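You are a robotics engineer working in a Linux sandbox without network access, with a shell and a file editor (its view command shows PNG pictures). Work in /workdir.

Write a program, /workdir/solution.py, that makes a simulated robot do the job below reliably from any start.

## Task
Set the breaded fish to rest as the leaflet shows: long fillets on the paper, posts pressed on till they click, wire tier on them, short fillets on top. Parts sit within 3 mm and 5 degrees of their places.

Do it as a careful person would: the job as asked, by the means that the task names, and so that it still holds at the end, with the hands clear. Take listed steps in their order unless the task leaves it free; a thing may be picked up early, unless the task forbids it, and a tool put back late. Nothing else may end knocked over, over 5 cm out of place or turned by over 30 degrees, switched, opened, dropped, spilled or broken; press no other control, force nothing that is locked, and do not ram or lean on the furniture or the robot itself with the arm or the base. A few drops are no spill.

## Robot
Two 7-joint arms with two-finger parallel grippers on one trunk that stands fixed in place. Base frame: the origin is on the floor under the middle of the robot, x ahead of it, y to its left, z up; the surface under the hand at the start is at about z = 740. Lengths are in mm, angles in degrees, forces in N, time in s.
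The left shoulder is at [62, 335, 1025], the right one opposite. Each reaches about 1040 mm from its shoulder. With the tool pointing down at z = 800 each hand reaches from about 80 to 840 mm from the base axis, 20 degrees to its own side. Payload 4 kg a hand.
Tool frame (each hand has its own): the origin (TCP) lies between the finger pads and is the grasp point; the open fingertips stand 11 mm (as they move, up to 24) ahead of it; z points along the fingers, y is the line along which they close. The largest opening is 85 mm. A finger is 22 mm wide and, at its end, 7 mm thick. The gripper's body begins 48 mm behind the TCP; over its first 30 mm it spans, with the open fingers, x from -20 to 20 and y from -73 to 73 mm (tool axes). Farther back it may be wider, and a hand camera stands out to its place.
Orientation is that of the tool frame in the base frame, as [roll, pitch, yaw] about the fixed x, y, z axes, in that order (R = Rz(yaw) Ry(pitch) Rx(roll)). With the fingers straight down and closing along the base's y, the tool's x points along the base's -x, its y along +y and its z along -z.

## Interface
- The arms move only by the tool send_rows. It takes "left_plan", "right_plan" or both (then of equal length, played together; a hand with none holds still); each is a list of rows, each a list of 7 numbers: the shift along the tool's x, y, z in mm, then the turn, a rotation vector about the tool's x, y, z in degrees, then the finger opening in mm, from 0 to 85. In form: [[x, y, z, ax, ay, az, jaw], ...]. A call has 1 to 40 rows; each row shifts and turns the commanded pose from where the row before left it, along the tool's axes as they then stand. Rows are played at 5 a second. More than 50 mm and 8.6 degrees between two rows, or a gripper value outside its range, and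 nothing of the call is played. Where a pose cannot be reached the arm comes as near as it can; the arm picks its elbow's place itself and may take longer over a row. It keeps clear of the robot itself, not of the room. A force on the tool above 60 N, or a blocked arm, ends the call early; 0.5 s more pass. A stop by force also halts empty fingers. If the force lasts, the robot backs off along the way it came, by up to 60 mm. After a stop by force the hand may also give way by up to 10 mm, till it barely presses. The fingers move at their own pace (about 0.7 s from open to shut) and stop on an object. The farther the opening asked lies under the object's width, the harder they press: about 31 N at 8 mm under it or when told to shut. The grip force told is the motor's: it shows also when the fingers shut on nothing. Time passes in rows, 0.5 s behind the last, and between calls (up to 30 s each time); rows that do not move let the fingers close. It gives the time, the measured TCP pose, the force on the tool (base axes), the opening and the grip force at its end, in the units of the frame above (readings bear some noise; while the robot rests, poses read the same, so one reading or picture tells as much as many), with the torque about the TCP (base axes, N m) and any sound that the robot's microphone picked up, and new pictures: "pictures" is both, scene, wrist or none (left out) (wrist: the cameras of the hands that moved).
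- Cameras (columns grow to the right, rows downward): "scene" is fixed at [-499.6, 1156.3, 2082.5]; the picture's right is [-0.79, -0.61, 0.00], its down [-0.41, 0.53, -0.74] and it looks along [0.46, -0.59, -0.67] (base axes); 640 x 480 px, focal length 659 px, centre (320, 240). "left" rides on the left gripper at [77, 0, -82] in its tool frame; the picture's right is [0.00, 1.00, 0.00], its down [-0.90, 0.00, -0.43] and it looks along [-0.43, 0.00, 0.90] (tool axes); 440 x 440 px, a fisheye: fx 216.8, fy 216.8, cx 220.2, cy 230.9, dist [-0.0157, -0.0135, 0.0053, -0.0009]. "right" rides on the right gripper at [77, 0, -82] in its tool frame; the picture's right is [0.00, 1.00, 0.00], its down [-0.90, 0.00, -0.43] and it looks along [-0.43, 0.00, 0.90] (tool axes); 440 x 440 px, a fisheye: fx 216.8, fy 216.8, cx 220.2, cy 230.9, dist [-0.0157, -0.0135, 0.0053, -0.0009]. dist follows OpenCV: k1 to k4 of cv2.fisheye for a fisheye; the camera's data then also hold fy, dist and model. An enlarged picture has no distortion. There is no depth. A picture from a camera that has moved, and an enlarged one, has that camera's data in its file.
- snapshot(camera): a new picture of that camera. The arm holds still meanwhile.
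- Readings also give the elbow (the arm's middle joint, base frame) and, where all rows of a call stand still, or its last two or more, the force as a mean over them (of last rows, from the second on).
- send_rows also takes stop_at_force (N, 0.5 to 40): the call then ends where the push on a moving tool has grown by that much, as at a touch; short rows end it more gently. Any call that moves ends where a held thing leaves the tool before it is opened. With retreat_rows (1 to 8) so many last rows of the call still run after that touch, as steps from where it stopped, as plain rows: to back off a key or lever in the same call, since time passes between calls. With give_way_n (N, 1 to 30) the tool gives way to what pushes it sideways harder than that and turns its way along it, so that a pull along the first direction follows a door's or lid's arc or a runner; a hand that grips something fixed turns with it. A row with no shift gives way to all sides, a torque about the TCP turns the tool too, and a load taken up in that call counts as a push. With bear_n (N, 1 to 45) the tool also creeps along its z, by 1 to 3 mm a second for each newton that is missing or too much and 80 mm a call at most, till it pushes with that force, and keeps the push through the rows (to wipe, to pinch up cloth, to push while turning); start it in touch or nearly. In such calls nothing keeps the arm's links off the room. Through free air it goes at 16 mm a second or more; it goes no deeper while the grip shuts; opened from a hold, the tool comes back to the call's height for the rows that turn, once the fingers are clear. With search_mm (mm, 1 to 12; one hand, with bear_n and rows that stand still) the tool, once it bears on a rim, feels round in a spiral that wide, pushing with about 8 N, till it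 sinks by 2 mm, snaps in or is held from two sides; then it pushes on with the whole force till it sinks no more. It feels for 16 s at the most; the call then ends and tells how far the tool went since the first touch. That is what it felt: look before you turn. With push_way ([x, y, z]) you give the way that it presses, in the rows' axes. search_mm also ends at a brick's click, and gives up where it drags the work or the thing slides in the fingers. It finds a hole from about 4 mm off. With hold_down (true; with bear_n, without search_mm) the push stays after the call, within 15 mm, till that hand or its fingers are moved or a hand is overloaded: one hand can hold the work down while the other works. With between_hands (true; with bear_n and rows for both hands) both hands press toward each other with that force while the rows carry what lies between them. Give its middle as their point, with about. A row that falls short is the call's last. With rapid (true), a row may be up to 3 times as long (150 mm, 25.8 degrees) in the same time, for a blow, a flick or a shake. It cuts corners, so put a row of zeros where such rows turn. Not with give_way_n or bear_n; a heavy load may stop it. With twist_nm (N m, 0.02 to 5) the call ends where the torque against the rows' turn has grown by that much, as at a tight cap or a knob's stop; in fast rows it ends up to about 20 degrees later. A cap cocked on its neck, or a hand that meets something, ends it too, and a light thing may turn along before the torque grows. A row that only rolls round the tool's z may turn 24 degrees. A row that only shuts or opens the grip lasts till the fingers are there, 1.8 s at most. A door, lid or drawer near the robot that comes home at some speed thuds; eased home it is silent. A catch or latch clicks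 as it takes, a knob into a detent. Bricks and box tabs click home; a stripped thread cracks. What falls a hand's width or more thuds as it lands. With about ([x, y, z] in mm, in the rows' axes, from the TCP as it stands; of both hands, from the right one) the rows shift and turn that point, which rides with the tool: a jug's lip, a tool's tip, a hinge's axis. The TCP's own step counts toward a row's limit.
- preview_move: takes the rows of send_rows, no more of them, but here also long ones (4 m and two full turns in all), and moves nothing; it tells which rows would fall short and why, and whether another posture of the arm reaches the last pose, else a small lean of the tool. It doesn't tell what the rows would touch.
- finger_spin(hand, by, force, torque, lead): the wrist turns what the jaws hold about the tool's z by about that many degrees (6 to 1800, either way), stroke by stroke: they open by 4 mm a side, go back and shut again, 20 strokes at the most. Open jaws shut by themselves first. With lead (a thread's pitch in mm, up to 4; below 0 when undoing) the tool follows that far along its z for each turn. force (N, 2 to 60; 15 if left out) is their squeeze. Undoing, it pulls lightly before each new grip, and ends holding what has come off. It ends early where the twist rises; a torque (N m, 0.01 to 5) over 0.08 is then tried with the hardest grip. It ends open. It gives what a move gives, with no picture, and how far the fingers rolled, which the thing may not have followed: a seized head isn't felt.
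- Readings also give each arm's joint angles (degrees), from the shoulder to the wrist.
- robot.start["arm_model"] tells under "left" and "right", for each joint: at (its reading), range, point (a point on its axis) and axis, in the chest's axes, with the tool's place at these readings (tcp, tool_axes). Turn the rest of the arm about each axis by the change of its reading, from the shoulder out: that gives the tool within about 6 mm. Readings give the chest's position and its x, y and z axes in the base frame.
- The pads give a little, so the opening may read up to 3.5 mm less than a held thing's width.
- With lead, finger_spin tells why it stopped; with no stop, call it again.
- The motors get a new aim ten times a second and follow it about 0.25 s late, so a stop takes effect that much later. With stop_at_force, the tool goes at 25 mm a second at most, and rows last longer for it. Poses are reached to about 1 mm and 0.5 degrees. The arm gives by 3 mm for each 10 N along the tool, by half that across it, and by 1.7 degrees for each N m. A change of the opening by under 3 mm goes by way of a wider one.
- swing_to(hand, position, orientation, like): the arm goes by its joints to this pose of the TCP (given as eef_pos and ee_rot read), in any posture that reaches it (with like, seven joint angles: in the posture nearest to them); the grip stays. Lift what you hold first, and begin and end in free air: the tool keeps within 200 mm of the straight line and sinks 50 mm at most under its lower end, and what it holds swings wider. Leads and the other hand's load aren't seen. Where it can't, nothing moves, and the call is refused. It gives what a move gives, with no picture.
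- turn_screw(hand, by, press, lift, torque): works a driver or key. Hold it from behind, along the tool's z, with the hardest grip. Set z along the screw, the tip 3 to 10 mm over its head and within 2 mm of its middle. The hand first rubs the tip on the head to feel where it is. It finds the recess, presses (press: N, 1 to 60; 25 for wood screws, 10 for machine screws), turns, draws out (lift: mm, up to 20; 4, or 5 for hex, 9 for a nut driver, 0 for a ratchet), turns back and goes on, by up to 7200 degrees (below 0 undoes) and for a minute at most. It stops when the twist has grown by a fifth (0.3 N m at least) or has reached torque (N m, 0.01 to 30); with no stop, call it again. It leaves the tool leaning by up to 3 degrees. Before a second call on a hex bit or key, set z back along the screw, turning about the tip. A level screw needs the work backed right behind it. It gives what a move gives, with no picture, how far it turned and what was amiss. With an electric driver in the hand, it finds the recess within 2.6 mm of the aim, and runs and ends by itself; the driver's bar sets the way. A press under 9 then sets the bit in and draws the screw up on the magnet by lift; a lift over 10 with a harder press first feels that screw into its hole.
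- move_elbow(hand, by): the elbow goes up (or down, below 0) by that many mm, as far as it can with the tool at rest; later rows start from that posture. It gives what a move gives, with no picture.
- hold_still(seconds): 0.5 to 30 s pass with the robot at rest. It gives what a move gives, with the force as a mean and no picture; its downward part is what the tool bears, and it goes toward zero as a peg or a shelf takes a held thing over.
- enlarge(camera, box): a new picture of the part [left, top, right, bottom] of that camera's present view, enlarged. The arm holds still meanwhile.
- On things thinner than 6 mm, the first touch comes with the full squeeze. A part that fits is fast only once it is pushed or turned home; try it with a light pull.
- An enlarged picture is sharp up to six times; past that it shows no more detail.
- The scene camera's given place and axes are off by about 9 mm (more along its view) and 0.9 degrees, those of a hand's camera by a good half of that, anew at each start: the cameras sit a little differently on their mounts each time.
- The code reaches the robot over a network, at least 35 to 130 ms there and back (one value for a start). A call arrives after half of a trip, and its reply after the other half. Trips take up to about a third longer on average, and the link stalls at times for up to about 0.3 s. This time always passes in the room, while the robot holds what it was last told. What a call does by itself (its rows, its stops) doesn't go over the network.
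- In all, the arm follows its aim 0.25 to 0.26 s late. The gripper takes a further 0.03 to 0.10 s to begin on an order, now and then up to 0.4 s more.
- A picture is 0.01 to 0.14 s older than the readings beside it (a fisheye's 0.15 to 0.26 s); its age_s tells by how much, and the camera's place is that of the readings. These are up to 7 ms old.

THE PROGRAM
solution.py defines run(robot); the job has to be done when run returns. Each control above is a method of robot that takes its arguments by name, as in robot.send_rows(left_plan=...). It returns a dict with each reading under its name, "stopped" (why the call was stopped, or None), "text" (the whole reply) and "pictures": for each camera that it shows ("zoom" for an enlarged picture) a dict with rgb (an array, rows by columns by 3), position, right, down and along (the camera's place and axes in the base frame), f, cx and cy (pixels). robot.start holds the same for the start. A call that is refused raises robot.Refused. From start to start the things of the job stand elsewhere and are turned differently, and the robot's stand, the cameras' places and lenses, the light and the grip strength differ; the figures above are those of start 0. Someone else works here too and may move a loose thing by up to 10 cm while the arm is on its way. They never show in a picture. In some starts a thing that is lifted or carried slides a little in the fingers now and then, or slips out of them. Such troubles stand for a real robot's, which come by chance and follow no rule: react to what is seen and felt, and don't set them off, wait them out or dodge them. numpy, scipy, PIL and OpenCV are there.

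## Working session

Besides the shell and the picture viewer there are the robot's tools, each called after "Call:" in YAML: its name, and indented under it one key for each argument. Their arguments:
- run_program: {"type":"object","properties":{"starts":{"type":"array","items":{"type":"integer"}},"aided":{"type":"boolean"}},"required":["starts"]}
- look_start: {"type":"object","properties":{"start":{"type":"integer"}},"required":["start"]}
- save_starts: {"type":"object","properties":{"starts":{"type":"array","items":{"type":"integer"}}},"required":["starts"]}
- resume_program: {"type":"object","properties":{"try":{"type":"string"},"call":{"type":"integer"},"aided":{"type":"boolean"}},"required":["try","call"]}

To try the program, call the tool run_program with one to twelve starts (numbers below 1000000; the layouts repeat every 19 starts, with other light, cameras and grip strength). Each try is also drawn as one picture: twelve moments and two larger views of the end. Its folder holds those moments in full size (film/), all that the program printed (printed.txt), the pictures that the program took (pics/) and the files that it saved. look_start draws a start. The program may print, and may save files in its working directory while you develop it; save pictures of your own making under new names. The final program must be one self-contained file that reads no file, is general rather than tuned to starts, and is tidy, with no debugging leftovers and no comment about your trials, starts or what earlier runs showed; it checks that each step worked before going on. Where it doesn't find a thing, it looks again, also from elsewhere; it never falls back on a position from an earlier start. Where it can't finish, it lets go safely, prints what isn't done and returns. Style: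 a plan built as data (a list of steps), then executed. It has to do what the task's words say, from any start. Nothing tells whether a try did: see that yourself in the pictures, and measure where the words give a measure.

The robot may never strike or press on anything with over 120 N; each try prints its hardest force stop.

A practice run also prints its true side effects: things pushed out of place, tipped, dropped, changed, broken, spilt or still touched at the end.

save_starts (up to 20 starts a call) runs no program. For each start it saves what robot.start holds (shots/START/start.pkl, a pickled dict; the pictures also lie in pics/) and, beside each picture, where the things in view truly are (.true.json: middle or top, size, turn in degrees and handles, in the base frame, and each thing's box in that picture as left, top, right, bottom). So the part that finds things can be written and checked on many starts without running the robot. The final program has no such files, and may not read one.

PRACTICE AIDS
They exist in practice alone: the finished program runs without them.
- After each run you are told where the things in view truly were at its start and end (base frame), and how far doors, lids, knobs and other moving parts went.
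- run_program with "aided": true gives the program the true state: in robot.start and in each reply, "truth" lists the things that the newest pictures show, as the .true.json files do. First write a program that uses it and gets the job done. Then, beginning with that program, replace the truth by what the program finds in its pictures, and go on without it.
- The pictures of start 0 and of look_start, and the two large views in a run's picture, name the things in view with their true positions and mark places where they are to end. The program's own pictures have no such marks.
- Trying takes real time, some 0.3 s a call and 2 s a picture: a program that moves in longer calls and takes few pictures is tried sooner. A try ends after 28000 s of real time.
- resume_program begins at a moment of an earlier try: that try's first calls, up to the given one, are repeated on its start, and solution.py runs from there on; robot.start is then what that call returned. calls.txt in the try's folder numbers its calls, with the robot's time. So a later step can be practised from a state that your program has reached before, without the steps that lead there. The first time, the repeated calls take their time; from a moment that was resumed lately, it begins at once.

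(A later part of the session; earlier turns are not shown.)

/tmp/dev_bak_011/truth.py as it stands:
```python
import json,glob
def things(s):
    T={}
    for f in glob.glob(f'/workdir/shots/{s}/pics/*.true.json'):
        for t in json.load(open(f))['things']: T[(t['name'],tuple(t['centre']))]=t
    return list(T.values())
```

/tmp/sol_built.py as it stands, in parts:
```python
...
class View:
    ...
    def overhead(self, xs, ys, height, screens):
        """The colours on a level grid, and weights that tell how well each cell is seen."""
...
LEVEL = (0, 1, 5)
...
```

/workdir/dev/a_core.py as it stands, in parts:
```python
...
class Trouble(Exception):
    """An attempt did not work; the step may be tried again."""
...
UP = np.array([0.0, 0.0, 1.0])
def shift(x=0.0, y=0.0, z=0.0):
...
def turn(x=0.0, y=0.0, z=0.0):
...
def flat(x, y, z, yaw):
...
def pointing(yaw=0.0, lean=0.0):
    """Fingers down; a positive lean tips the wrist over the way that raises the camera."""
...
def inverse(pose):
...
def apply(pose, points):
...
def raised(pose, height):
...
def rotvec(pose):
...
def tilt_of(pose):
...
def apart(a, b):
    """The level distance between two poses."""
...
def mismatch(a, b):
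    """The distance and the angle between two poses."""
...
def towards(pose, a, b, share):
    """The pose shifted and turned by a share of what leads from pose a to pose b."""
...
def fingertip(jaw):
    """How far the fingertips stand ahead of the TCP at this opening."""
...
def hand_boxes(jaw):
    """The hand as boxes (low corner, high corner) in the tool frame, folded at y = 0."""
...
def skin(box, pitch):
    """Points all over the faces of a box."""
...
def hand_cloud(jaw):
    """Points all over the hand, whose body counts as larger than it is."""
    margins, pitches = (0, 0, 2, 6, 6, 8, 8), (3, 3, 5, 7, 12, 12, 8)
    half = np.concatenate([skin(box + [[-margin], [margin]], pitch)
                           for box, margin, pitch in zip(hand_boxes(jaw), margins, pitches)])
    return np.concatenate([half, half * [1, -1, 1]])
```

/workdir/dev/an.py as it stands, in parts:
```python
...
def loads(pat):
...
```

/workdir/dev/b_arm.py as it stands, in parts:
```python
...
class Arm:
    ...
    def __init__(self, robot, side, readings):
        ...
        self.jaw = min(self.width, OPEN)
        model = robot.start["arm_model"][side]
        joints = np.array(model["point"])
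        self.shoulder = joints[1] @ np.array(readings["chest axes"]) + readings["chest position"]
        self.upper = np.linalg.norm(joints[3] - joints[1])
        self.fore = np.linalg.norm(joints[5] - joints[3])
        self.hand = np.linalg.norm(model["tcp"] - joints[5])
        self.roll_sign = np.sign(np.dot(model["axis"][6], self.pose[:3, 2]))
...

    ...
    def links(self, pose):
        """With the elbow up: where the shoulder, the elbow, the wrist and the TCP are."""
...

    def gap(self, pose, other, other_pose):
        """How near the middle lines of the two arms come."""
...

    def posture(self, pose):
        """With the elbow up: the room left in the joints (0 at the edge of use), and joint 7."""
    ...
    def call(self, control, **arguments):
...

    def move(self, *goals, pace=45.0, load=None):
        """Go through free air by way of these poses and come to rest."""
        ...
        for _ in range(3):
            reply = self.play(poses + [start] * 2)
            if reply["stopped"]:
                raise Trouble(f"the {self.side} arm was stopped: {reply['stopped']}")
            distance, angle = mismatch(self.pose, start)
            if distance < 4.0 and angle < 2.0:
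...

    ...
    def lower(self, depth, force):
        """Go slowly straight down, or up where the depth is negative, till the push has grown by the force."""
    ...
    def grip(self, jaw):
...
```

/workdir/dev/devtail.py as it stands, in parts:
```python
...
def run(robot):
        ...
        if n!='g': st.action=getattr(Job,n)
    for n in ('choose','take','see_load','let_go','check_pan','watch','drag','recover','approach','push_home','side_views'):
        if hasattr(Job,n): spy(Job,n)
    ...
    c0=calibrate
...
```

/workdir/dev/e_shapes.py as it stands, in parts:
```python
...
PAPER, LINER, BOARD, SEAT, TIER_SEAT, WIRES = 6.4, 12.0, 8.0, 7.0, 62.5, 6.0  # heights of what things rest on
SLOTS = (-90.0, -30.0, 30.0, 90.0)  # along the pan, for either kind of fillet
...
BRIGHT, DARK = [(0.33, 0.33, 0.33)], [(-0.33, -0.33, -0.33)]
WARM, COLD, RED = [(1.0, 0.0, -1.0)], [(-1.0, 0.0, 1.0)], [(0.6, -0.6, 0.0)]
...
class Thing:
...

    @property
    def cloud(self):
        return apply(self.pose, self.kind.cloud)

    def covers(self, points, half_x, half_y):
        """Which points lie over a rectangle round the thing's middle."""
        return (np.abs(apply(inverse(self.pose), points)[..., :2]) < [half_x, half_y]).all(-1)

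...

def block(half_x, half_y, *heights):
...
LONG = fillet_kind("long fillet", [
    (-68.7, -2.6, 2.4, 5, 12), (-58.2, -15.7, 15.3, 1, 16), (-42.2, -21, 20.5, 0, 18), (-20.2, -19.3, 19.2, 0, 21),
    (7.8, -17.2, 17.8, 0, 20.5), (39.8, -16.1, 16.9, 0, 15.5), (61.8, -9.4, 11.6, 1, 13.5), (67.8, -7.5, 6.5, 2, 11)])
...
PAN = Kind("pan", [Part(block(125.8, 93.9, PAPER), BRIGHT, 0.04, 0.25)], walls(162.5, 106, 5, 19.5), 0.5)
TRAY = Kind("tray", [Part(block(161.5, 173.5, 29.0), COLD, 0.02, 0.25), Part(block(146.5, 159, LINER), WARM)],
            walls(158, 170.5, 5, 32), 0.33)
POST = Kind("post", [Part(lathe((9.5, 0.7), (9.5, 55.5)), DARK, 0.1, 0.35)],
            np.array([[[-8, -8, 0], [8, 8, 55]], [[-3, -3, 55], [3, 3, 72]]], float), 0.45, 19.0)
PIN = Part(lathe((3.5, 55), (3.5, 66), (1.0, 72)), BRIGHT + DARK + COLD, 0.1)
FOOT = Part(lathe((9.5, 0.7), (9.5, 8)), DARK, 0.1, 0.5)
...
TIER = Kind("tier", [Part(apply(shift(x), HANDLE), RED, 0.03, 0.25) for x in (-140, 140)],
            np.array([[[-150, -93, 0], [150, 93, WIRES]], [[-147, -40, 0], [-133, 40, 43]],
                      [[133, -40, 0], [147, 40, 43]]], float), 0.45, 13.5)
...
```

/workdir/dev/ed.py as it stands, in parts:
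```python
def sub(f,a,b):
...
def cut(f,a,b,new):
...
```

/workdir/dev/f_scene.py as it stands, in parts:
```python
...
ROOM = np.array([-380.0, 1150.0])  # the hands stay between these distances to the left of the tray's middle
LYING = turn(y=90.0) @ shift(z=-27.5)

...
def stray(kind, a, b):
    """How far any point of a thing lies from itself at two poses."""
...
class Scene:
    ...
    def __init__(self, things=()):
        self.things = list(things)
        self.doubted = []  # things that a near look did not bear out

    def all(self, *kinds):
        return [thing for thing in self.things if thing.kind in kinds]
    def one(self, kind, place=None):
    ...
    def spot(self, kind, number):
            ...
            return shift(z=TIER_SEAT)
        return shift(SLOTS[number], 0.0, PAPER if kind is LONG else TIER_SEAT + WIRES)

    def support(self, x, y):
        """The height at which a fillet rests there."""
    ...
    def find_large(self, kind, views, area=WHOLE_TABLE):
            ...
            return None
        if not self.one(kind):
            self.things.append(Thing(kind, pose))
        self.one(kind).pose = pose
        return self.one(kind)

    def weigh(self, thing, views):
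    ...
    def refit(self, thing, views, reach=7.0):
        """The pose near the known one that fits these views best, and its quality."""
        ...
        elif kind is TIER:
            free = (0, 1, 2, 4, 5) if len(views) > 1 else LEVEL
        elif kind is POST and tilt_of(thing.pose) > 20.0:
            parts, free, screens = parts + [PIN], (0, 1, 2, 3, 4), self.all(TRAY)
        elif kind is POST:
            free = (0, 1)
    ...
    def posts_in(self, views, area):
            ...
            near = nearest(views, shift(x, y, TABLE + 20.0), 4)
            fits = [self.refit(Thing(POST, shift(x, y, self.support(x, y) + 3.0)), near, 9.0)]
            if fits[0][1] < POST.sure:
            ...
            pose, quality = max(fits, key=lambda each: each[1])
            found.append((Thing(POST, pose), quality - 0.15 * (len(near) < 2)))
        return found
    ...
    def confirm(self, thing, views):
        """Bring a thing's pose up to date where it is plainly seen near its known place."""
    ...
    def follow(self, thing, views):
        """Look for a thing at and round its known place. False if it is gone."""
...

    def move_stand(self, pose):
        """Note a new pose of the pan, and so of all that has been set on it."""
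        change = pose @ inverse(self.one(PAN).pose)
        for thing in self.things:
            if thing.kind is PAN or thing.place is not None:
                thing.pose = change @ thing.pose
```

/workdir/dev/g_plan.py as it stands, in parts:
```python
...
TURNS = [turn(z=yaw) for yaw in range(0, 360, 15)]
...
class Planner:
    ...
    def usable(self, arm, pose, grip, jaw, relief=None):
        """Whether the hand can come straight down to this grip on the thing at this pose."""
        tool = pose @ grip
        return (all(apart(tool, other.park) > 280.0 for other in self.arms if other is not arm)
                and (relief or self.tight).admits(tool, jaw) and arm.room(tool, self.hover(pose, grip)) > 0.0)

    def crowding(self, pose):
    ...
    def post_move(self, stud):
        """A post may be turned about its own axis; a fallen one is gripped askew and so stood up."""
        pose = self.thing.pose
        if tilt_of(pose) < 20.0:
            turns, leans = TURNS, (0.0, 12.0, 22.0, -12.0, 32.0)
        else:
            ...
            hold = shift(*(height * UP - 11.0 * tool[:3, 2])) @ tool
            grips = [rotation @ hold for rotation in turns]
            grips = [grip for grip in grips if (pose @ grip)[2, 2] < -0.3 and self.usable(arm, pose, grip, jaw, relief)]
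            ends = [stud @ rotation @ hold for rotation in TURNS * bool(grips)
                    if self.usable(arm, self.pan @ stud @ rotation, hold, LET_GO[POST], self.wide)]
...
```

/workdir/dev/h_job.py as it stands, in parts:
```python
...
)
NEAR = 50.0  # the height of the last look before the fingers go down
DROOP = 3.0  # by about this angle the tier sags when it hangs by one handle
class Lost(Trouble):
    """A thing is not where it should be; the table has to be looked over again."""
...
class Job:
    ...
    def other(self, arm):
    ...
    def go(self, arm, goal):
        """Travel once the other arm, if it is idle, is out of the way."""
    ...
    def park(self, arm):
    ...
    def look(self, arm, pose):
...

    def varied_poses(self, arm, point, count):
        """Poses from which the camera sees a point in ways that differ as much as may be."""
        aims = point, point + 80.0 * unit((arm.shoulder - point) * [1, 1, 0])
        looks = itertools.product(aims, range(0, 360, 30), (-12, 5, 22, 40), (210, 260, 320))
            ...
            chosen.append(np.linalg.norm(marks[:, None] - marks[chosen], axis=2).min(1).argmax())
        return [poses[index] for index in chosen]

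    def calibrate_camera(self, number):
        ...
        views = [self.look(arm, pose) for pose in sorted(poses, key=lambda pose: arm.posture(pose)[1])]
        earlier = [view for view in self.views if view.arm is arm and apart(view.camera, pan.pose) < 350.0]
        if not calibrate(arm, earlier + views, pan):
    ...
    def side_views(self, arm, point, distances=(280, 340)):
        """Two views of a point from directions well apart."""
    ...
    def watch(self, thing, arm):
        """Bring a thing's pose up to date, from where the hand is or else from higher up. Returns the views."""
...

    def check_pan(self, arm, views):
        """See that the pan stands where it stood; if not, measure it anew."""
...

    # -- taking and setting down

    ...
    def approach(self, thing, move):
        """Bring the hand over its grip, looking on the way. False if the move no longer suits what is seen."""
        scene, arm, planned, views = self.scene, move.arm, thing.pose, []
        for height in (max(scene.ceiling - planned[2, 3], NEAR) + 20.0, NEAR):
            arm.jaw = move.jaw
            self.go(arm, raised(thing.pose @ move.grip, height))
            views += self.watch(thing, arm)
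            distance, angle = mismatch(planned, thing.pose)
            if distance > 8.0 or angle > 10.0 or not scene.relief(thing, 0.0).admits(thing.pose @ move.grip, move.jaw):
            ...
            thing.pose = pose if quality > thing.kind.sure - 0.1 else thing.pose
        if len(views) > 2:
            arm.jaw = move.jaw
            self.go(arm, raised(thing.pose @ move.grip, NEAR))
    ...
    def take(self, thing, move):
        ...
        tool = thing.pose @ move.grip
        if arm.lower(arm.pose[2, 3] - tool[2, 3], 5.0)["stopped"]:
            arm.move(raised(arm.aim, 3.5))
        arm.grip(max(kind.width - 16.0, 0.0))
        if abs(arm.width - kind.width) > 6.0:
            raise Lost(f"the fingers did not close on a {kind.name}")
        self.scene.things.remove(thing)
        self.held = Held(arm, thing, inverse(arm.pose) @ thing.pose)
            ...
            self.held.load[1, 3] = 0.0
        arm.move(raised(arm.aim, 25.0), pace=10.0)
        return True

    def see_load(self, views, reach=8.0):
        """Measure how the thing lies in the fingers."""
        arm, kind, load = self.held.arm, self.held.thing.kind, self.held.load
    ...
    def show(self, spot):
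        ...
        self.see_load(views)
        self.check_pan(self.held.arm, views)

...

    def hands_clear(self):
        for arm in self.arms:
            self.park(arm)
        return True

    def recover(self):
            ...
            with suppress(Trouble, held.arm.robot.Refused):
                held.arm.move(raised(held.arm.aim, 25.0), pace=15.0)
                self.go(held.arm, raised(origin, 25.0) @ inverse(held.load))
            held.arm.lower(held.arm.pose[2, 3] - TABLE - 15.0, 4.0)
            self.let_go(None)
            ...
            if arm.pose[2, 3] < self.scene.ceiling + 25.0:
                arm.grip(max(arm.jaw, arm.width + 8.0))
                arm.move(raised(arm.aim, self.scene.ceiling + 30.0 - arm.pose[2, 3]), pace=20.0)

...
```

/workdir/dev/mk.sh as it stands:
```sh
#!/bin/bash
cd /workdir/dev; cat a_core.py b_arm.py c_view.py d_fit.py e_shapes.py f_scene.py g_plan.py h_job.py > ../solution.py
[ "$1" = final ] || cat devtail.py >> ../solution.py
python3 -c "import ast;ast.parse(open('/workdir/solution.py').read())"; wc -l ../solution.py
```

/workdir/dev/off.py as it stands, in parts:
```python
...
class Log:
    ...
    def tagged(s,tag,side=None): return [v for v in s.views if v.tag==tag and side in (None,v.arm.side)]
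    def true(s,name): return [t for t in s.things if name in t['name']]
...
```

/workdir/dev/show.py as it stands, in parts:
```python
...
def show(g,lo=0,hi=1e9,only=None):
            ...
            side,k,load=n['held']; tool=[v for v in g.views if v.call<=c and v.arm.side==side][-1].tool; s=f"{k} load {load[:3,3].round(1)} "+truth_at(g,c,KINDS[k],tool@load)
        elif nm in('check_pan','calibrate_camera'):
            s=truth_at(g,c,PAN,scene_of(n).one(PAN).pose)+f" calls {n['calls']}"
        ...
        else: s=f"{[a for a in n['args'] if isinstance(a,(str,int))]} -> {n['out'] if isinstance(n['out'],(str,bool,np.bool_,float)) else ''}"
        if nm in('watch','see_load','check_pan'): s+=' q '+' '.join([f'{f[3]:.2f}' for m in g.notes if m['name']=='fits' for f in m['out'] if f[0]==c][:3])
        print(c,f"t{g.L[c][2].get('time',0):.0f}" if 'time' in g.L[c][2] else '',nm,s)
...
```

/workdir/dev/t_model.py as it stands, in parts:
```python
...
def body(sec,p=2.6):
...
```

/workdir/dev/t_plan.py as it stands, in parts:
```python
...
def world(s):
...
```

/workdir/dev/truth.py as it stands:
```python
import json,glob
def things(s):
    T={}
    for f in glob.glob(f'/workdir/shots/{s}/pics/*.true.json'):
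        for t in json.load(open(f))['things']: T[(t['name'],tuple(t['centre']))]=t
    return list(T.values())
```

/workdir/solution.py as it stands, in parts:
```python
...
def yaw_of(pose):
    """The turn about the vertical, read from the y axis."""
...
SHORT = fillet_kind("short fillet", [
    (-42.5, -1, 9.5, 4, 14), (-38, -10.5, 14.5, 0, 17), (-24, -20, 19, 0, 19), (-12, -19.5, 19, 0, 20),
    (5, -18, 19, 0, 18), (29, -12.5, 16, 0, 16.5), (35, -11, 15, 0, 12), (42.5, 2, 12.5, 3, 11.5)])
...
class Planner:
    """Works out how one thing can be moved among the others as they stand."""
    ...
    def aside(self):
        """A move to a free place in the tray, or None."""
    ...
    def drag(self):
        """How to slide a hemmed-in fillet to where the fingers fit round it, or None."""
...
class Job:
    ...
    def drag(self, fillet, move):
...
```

```bash
cd /workdir/dev; export OMP_NUM_THREADS=1 OPENBLAS_NUM_THREADS=1; mkdir -p /tmp/dev_bak_014 && cp [a-h]_*.py /tmp/dev_bak_014/; python3 - <<'E'
from ed import *
# --- nothing between the fingers
sub('a_core.py','''    """Points all over the hand, whose body counts as larger than it is."""
    margins, pitches = (0, 0, 2, 6, 6, 8, 8), (3, 3, 5, 7, 12, 12, 8)
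    half = np.concatenate([skin(box + [[-margin], [margin]], pitch)
                           for box, margin, pitch in zip(hand_boxes(jaw), margins, pitches)])''','''    """Points all over the hand, with the room between its fingers and a margin round its body."""
    boxes, margins, pitches = hand_boxes(jaw), (0, 0, 2, 6, 6, 8, 8), (3, 3, 5, 7, 12, 12, 8)
    boxes[0, 0, 1] = 0.0
    half = np.concatenate([skin(box + [[-margin], [margin]], pitch)
                           for box, margin, pitch in zip(boxes, margins, pitches)])''')
# --- elbow guard
sub('b_arm.py','''        model = robot.start["arm_model"][side]
        joints = np.array(model["point"])
        self.shoulder = joints[1] @ np.array(readings["chest axes"]) + readings["chest position"]
''','''        model = robot.start["arm_model"][side]
        joints = np.array(model["point"]) @ readings["chest axes"] + readings["chest position"]
        self.chain = list(zip(joints, np.array(model["axis"]) @ readings["chest axes"], model["at"]))
        self.shoulder = joints[1]
''')
sub('b_arm.py','''np.linalg.norm(model["tcp"] - joints[5])''','''np.linalg.norm(np.subtract(model["tcp"], model["point"][5]))''')
sub('b_arm.py','''    def gap(self, pose''','''    def swings(self, poses):
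        """How far the elbow will be from its upper place before each row, as the joints move no more than they must."""
        angles, swings = np.array(self.joints), []
        for last, pose in zip([self.aim] + poses, poses):
            frame, points, axes = np.eye(4), [], []
            for (point, axis, zero), angle in zip(self.chain, angles):
                points.append(apply(frame, point))
                axes.append(frame[:3, :3] @ axis)
                frame = frame @ shift(*point) @ turn(*((angle - zero) * axis)) @ shift(*-point)
            rates = np.hstack([np.radians(np.cross(axes, last[:3, 3] - points)), axes])
            angles += np.append((pose - last)[:3, 3], rotvec(pose @ inverse(last))) @ np.linalg.pinv(rates, 1e-3)
            swings.append(np.linalg.norm(points[3] - self.links(last)[1]))
        return np.array(swings)

    def gap(self, pose''')
sub('b_arm.py','''    def move(self, *goals''','''    def glide(self, poses):
        """Play the poses, pausing to raise the elbow wherever it begins to swing wide."""
        while poses:
            swings = self.swings(poses)
            count = int(np.argmax(swings > max(70.0, swings[0] + 15.0))) or len(poses)
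            reason, poses = self.play(poses[:count])["stopped"], poses[count:]
            if reason:
                raise Trouble(f"the {self.side} arm was stopped: {reason}")
            if poses:
                self.call("move_elbow", hand=self.side, by=300.0)

    def move(self, *goals''')
sub('b_arm.py','''            reply = self.play(poses + [start] * 2)
            if reply["stopped"]:
                raise Trouble(f"the {self.side} arm was stopped: {reply['stopped']}")
''','''            self.glide(poses + [start] * 2)
''')
sub('b_arm.py','''    @property
    def joints(self):''','''    @property
    def weight(self):
        return -self.readings[self.side + "_ft_force"][2]

    @property
    def joints(self):''')
# --- things
sub('e_shapes.py','''    @property
    def cloud(self):
        return apply(self.pose''','''    @property
    def fallen(self):
        return tilt_of(self.pose) > 20.0

    @property
    def cloud(self):
        return apply(self.pose''')
sub('e_shapes.py','(1.0, 72)), BRIGHT + DARK + COLD, 0.1)','(1.0, 72)), BRIGHT + COLD, 0.1)')
# --- scene
sub('f_scene.py','''        self.doubted = []  # things that a near look did not bear out
''','''        self.doubted = []  # things that a near look did not bear out
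        self.snags = []    # poses of the tool that the fingers could not get down to
''')
sub('f_scene.py','''        return shift(SLOTS[number], 0.0, PAPER if kind is LONG else TIER_SEAT + WIRES)
''','''        if kind is LONG:
            return shift(SLOTS[number], 0.0, PAPER)
        play = inverse(self.one(PAN).pose) @ (self.one(TIER, 0) or self.one(PAN)).pose
        return shift(SLOTS[number] + play[0, 3] / 2, play[1, 3] / 2, TIER_SEAT + WIRES)
''')
sub('f_scene.py','''        if not self.one(kind):
            self.things.append(Thing(kind, pose))
        self.one(kind).pose = pose
        return self.one(kind)''','''        if not self.one(kind):
            self.things.append(Thing(kind, pose))
        thing = self.one(kind)
        thing.pose = pose if pose[:, 0] @ thing.pose[:, 0] > 0.0 else pose @ turn(z=180.0)
        return thing''')
sub('f_scene.py','''            free = (0, 1, 2, 4, 5) if len(views) > 1 else LEVEL
        elif kind is POST and tilt_of(thing.pose) > 20.0:
            parts, free, screens = parts + [PIN], (0, 1, 2, 3, 4), self.all(TRAY)
''','''            free = (0, 1, 2, 4, 5) if len(views) > 1 and thing.place is None else LEVEL
        elif kind is POST and thing.fallen:
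            parts, free, screens = parts + [PIN], (0, 1, 2, 3, 4) if len(views) > 1 else (0, 1, 2), self.all(TRAY)
''')
cut('f_scene.py','''            fits = [self.refit(Thing(POST, shift(x''','''            found.append((Thing(POST, pose), quality - 0.15''','''            pose, quality = self.refit(Thing(POST, shift(x, y, self.support(x, y) + 3.0)), near, 9.0)
            if quality < POST.sure:
                guesses = [flat(x, y, self.support(x, y) + 13.0, yaw) @ LYING for yaw in range(0, 360, 30)]
                fits = sorted((self.refit(Thing(POST, guess), near, 12.0) for guess in guesses), key=lambda f: -f[1])
                fits = [self.refit(Thing(POST, guess), near) for guess, _ in fits[:3]]
                pose, quality = max([(pose, quality)] + [(p, q - 0.08) for p, q in fits], key=lambda each: each[1])
''')
sub('f_scene.py','LYING = turn(y=90.0) @ shift(z=-27.5)','LYING = turn(y=82.0) @ shift(z=-27.5)')
cut('f_scene.py','''    def move_stand(self, pose):''','''        for thing in self.things:
            if thing.kind is PAN or''','''    def move_stand(self, change):
        """Note that the pan has moved, and with it all that has been set on it."""
''')
# --- planner
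sub('g_plan.py','''        return (all(apart(tool, other.park) > 280.0 for other in self.arms if other is not arm)
''','''        return (all(apart(tool, other.park) > 280.0 for other in self.arms if other is not arm)
                and all(sum(mismatch(tool, snag)) > 6.0 for snag in self.scene.snags)
''')
cut('g_plan.py','''        if tilt_of(pose) < 20.0:
            turns, leans''','''            grips = [rotation @ hold''','''        if self.thing.fallen:
            skyward = np.degrees(np.arctan2(pose[2, 1], pose[2, 0]))
            turns, leans = (turn(z=skyward), turn(z=skyward + 180.0)), (35.0, 45.0, -25.0, 55.0, -35.0, 65.0)
            ways = itertools.product((30.0, 22.0, 40.0), (13.0, 18.0, 22.0), (36.0, 28.0), [self.tight])
        else:
            turns, leans = TURNS, (0.0, 12.0, 22.0, -12.0, 32.0)
            ways = (37.0, 11.0, 48.0, self.wide), (37.0, 11.0, 34.0, self.tight), (45.0, 11.0, 30.0, self.tight)
        for lean, (height, back, jaw, relief), arm in itertools.product(leans, ways, self.arms):
            tool = pointing(0.0, lean)
            hold = shift(*(height * UP - back * tool[:3, 2])) @ tool
''')
sub('g_plan.py','''            grips = [grip for grip in grips if (pose @ grip)[2, 2] < -0.3 and self.usable(arm, pose, grip, jaw, relief)]
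''','''            grips = [grip for grip in grips if self.usable(arm, pose, grip, jaw, relief)
                     and apply(pose @ grip, block(11, 0, fingertip(POST.width)))[:, 2].min() > floor]
''')
sub('g_plan.py','''        pose = self.thing.pose
        if self.thing.fallen:''','''        pose = self.thing.pose
        floor = self.scene.support(*pose[:2, 3]) + 0.8
        if self.thing.fallen:''')
# --- job
cut('h_job.py','''    def varied_poses(self''','''        aims = point''','''    def views_round(self, arm, point, count):
        """Views of a point in ways that differ as much as may be."""
''')
cut('h_job.py','''        return [poses[index] for index in chosen]''','''        earlier = [view''','''        return [self.look(arm, poses[index]) for index in sorted(chosen, key=lambda i: arm.posture(poses[i])[1])]

    def calibrate_camera(self, number):
        arm, pan = self.arms[number], self.scene.one(PAN)
        views = self.views_round(arm, apply(pan.pose, PAPER * UP), 8)
''')
cut('h_job.py','''    def check_pan(self''','''    # -- taking and''','''    def check_stand(self, arm, views):
        """See by the pan, or by the tier once that is on, that the stand has not moved; else measure it anew."""
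        scene = self.scene
        mark = scene.one(TIER, 0) or scene.one(PAN)
        known = mark.pose
        pose, quality = scene.refit(mark, views, 4.0)
        if quality > mark.kind.sure and stray(mark.kind, pose, known) < 2.5:
            pose = towards(known, known, pose, 0.15)
        elif scene.follow(mark, self.side_views(arm, known[:3, 3])):
            scene.confirm(mark, self.views_round(arm, mark.pose[:3, 3], 4))
            pose, mark.pose = mark.pose, known
        else:
            raise Trouble(f"the {mark.kind.name} is not to be seen")
        if mark.kind is TIER and stray(TIER, pose, known) < 5.0:
            mark.pose = pose
        else:
            scene.move_stand(pose @ inverse(known))

''')
s=open('h_job.py').read().replace('self.check_pan(','self.check_stand('); open('h_job.py','w').write(s)
sub('h_job.py','''        scene, arm, planned, views = self.scene, move.arm, thing.pose, []
        for height''','''        scene, arm, planned = self.scene, move.arm, thing.pose
        views = self.side_views(arm, planned[:3, 3], (200, 250)) if thing.fallen else []
        for height''')
sub('h_job.py','''        if len(views) > 2:
            arm.jaw''','''        if apart(arm.aim, thing.pose @ move.grip) > 5.0:
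            arm.jaw''')
sub('h_job.py','''            views += self.watch(thing, arm)
''','''            views += self.watch(thing, arm)
''')
sub('h_job.py','''        if arm.lower(arm.pose[2, 3] - tool[2, 3], 5.0)["stopped"]:
            arm.move(raised(arm.aim, 3.5))
''','''        if arm.lower(arm.pose[2, 3] - tool[2, 3], 5.0)["stopped"]:
            if arm.pose[2, 3] > tool[2, 3] + 3.0:
                self.scene.snags.append(tool)
                raise Lost("the fingers came down on something")
            arm.move(raised(arm.aim, 3.5))
''')
sub('h_job.py','''        arm.move(raised(arm.aim, 25.0), pace=10.0)
        return True''','''        arm.move(raised(arm.aim, 25.0), pace=10.0)
        if arm.weight > (7.0 if kind is TIER else 3.0):
            self.scene.snags.append(tool)
            raise Lost(f"something else came up with a {kind.name}")
        return True''')
sub('h_job.py','''    def hands_clear(self):
        for arm in self.arms:
            self.park(arm)
        return True''','''    def hands_clear(self):
        self.go(self.arms[0], OVERLOOK)
        return True''')
sub('h_job.py','''NEAR = 50.0 ''','''OVERLOOK = shift(400.0, -260.0, 1060.0) @ pointing(60.0)  # where the right hand ends, while the left one is parked
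NEAR = 50.0 ''')
sub('h_job.py','''                held.arm.move(raised(held.arm.aim, 25.0), pace=15.0)
                self.go(held.arm, raised(origin, 25.0) @ inverse(held.load))
''','''                self.go(held.arm, raised(origin, 25.0) @ inverse(held.load))
''')
sub('h_job.py','''                arm.grip(max(arm.jaw, arm.width + 8.0))
''','''                arm.grip(arm.width + 8.0 * (arm.jaw < arm.width - 3.0))
''')
s=open('devtail.py').read().replace("'check_pan'","'check_stand','views_round'"); open('devtail.py','w').write(s)
s=open('show.py').read().replace("in('check_pan','calibrate_camera')","in('check_pan','check_stand','calibrate_camera')").replace("'see_load','check_pan')","'see_load','check_pan','check_stand')"); open('show.py','w').write(s)
E
./mk.sh; timeout 550 python3 -u t_plan.py
```

```text
1667 ../solution.py
0 r r r D[1, -25]r | l r r l12 | l swing 11 | r r D[-5, 25]r D[13, 21]r | 10
1 l26 r14 r14 rj47a-13 | l l r12 l22 | l swing -106 | l l r14 r | 5
2 r r D[0, -25]r D[-24, 6]r | l r l r | l swing 41 | r r r NONE | 10
3 r r r r | l l r r | l swing -82 | l r rj52 D[-14, -21]r | 5
4 r14a-17 r14 r rj47 | l l l12 l12 | l swing -8 | l l r r | 4
5 r r r r | l r l l | l swing -85 | r r r D[11, 22]r | 5
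6 r14 r r D[-5, -45]r | l l l l | l swing 20 | l r r r | 5
7 r14 r r rj47a21 | l r l12 l | l swing 18 | l r r D[-6, -45]r | 5
8 l14 l14a24 r14 r14j47 | l l r12 l | l swing -90 | l l r14j52 D[-2, 45]l | 8
9 r14 r14 r rj47 | l l r l | l swing 88 | l lj52 r r | 3
10 r14 r r r | l r r22 l | l swing -85 | r14 r rj47 r14a9 | 3
11 r r r D[21, 13]r | l r r l12j34 | l swing 87 | r r r r | 4
12 r r rj52 D[-2, -45]r | l l r l | l swing -62 | r r D[-4, -25]r D[10, 23]r | 9
13 r r r r | l l l l | l swing 34 | r r r r | 2
14 l14 ra9 r D[-9, -23]r | r22 l l l | l swing 6 | l14 r14 D[-8, -24]r NONE | 10
15 la-13 r14 ra-13 rj47 | l l l l | l swing -61 | l14a-12 r14a8 r14j47a8 D[23, -11]r | 7
16 r r r r | l l l l | l swing 13 | r r r D[-8, -24]r | 5
17 r rj52 r D[-2, -45]r | r35j36 r r12 l | l swing -62 | l r D[16, 19]r NONE | 10
18 la-13 r r r | l l r r | l swing 48 | l r r r | 2
```

```bash
cd /workdir/dev; export OMP_NUM_THREADS=1 OPENBLAS_NUM_THREADS=1; grep -c "def swings\|def glide\|def check_stand\|def views_round\|snags" ../solution.py; cat > t_n.py <<'E'
from t_plan import *
ims=[]
for s in (2,14,17):
    sc,arms=world(s); im=np.full((620,620,3),255,'u1'); c=sc.one(TRAY).pose[:2,3]+[0,80]
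    def px(P): return np.rint(np.c_[310-(P[:,1]-c[1])*.9,310-(P[:,0]-c[0])*.9]).astype(np.int32)
    for t in sc.things:
        col={LONG:(0,140,255),SHORT:(0,0,220),POST:(0,0,0)}.get(t.kind,(120,120,120))
        for b in t.kind.boxes: cv2.polylines(im,[cv2.convexHull(px(apply(t.pose,skin(b,np.inf))))],True,col,1)
        if t.kind is SHORT:
            cv2.putText(im,str(t.pose[:2,3].round().astype(int)),tuple(px(t.pose[None,:3,3])[0].tolist()),0,.4,(0,100,0),1)
            pl=Planner(sc,arms,t); print(s,t.pose[:3,3],round(yaw_of(t.pose)),'aside',bool(pl.aside()),'drag',bool(pl.drag()))
    cv2.putText(im,str(s),(5,25),0,.8,(0,0,0),2); ims.append(im)
cv2.imwrite('/workdir/my/b.png',np.hstack(ims))
E
timeout 550 python3 -u t_n.py
```

```text
8
2 [ 429. -198.  752.] -87 aside True drag True
2 [656. -82. 740.] -177 aside False drag True
2 [ 429. -334.  752.] -92 aside True drag True
2 [ 421. -402.  752.] 93 aside True drag True
14 [ 529. -198.  752.] -87 aside True drag True
14 [ 418. -387.  740.] 4 aside False drag False
14 [ 526. -300.  752.] 130 aside True drag True
14 [ 587. -489.  740.] -123 aside True drag True
17 [ 479. -198.  752.] -87 aside True drag True
17 [ 471. -266.  752.] 88 aside True drag True
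17 [ 369. -259.  740.] -170 aside False drag False
17 [ 489. -419.  752.] 109 aside False drag True
```

View /workdir/my/b.png

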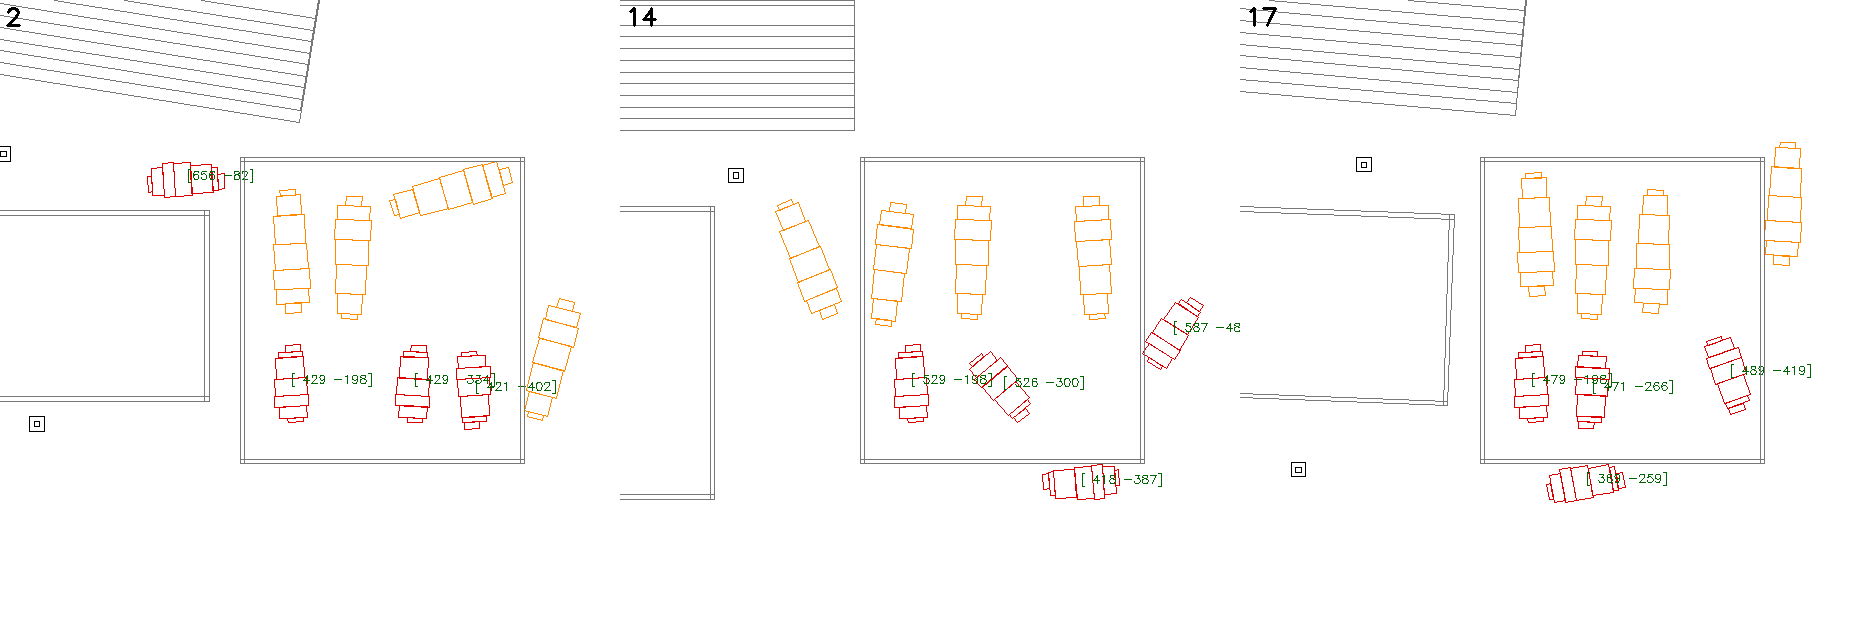

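```bash
cd /workdir/dev; export OMP_NUM_THREADS=1 OPENBLAS_NUM_THREADS=1; python3 -u show.py 014_start59 notes 48 560 | cut -c1-150 | grep "choose\|make_room\|drag\|lay_fillet.*False\|raised\|check_fillets"; cat > t_edge.py <<'E'
from show import *
ims=[]
for g in loads('014*'):
    V=g.tagged('find_fixtures'); t=g.true('tray')[0]['centre']; xs=np.arange(t[0]-300,t[0]-100,1.); ys=np.arange(t[1]-260,t[1]+460,1.)
    I,W=zip(*(v.overhead(xs,ys,740.,()) for v in V)); W=np.array(W)**3+1e-12; im=np.exp((np.array(I)*W[...,None]).sum(0)/W.sum(0)[...,None])-12
    im=np.clip(im*1.2,0,255).astype('u1').copy()
    for d in (200,220): cv2.line(im,(300-d,0),(300-d,30),(255,0,255),1); cv2.line(im,(300-d,690),(300-d,720),(255,0,255),1)
    ims.append(im)
cv2.imwrite('/workdir/my/c.png',np.hstack(ims)[...,::-1])
E
python3 t_edge.py
```

```text
90  choose long fillet at [ 576. -198.  752.] right jaw 58.0 lean 0 cost 0.0 
112  choose long fillet at [ 568. -265.  752.] right jaw 58.0 lean 0 cost 0.0 
133  choose long fillet at [ 642. -376.  752.] right jaw 47.0 lean 0 cost 8.0 
135  lay_fillet ['long fillet', 2] -> False
135  choose long fillet at [ 642. -376.  752.] right jaw 47.0 lean 26 cost 32.3 NOT FINAL
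157  lay_fillet ['long fillet', 2] -> False
157  choose long fillet at [514. -35. 746.] right jaw 58.0 lean 0 cost 0.0 
178  choose long fillet at [ 455. -486.  740.] right jaw 0.0 lean 0 cost 65.0 NOT FINAL
189  drag [] -> 
189  lay_fillet ['long fillet', 3] -> False
189  choose long fillet at [ 456. -510.  740.] right jaw 58.0 lean 0 cost 0.0 
210  make_room [] -> True
210  choose post at [695. 238. 740.] left jaw 48.0 lean 0 cost 1.1 
232 t500 choose post at [327. 214. 740.] right jaw 48.0 lean 0 cost 1.1 
253 t539 choose post at [684. 121. 740.] left jaw 48.0 lean 0 cost 2.2 
274 t578 choose post at [384.  84. 740.] right jaw 48.0 lean 0 cost 1.8 
299  check_fillets ['long fillet'] -> True
299  choose tier at [486. 516. 747.] left jaw 40.0 lean 0 cost -8.0 
328  choose short fillet at [ 428. -198.  752.] right jaw 58.0 lean 0 cost 0.0 
350  choose short fillet at [ 428. -334.  752.] right jaw 58.0 lean 0 cost 1.0 
371  choose short fillet at [ 422. -401.  752.] right jaw 58.0 lean 0 cost 0.0 
392  lay_fillet ['short fillet', 2] -> False
392  choose short fillet at [517.  25. 806.] right jaw 52.0 lean 0 cost 2.2 
413  choose short fillet at [656. -80. 740.] right jaw 0.0 lean 20 cost 180.0 NOT FINAL
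424  drag [] -> 
424  lay_fillet ['short fillet', 3] -> False
424  choose short fillet at [689.  55. 740.] left jaw 58.0 lean 0 cost 0.0 
456  lay_fillet ['short fillet', 3] -> False
456  choose short fillet at [518. -36. 806.] right jaw 47.0 lean 0 cost 3.2 
487  choose short fillet at [514. 146. 806.] right jaw 47.0 lean 0 cost 3.2 
512  choose short fillet at [519.  25. 806.] right jaw 47.0 lean 0 cost 3.2 
537  choose short fillet at [520. -35. 806.] right jaw 52.0 lean 0 cost 2.2 
541  check_fillets ['short fillet'] -> True
```

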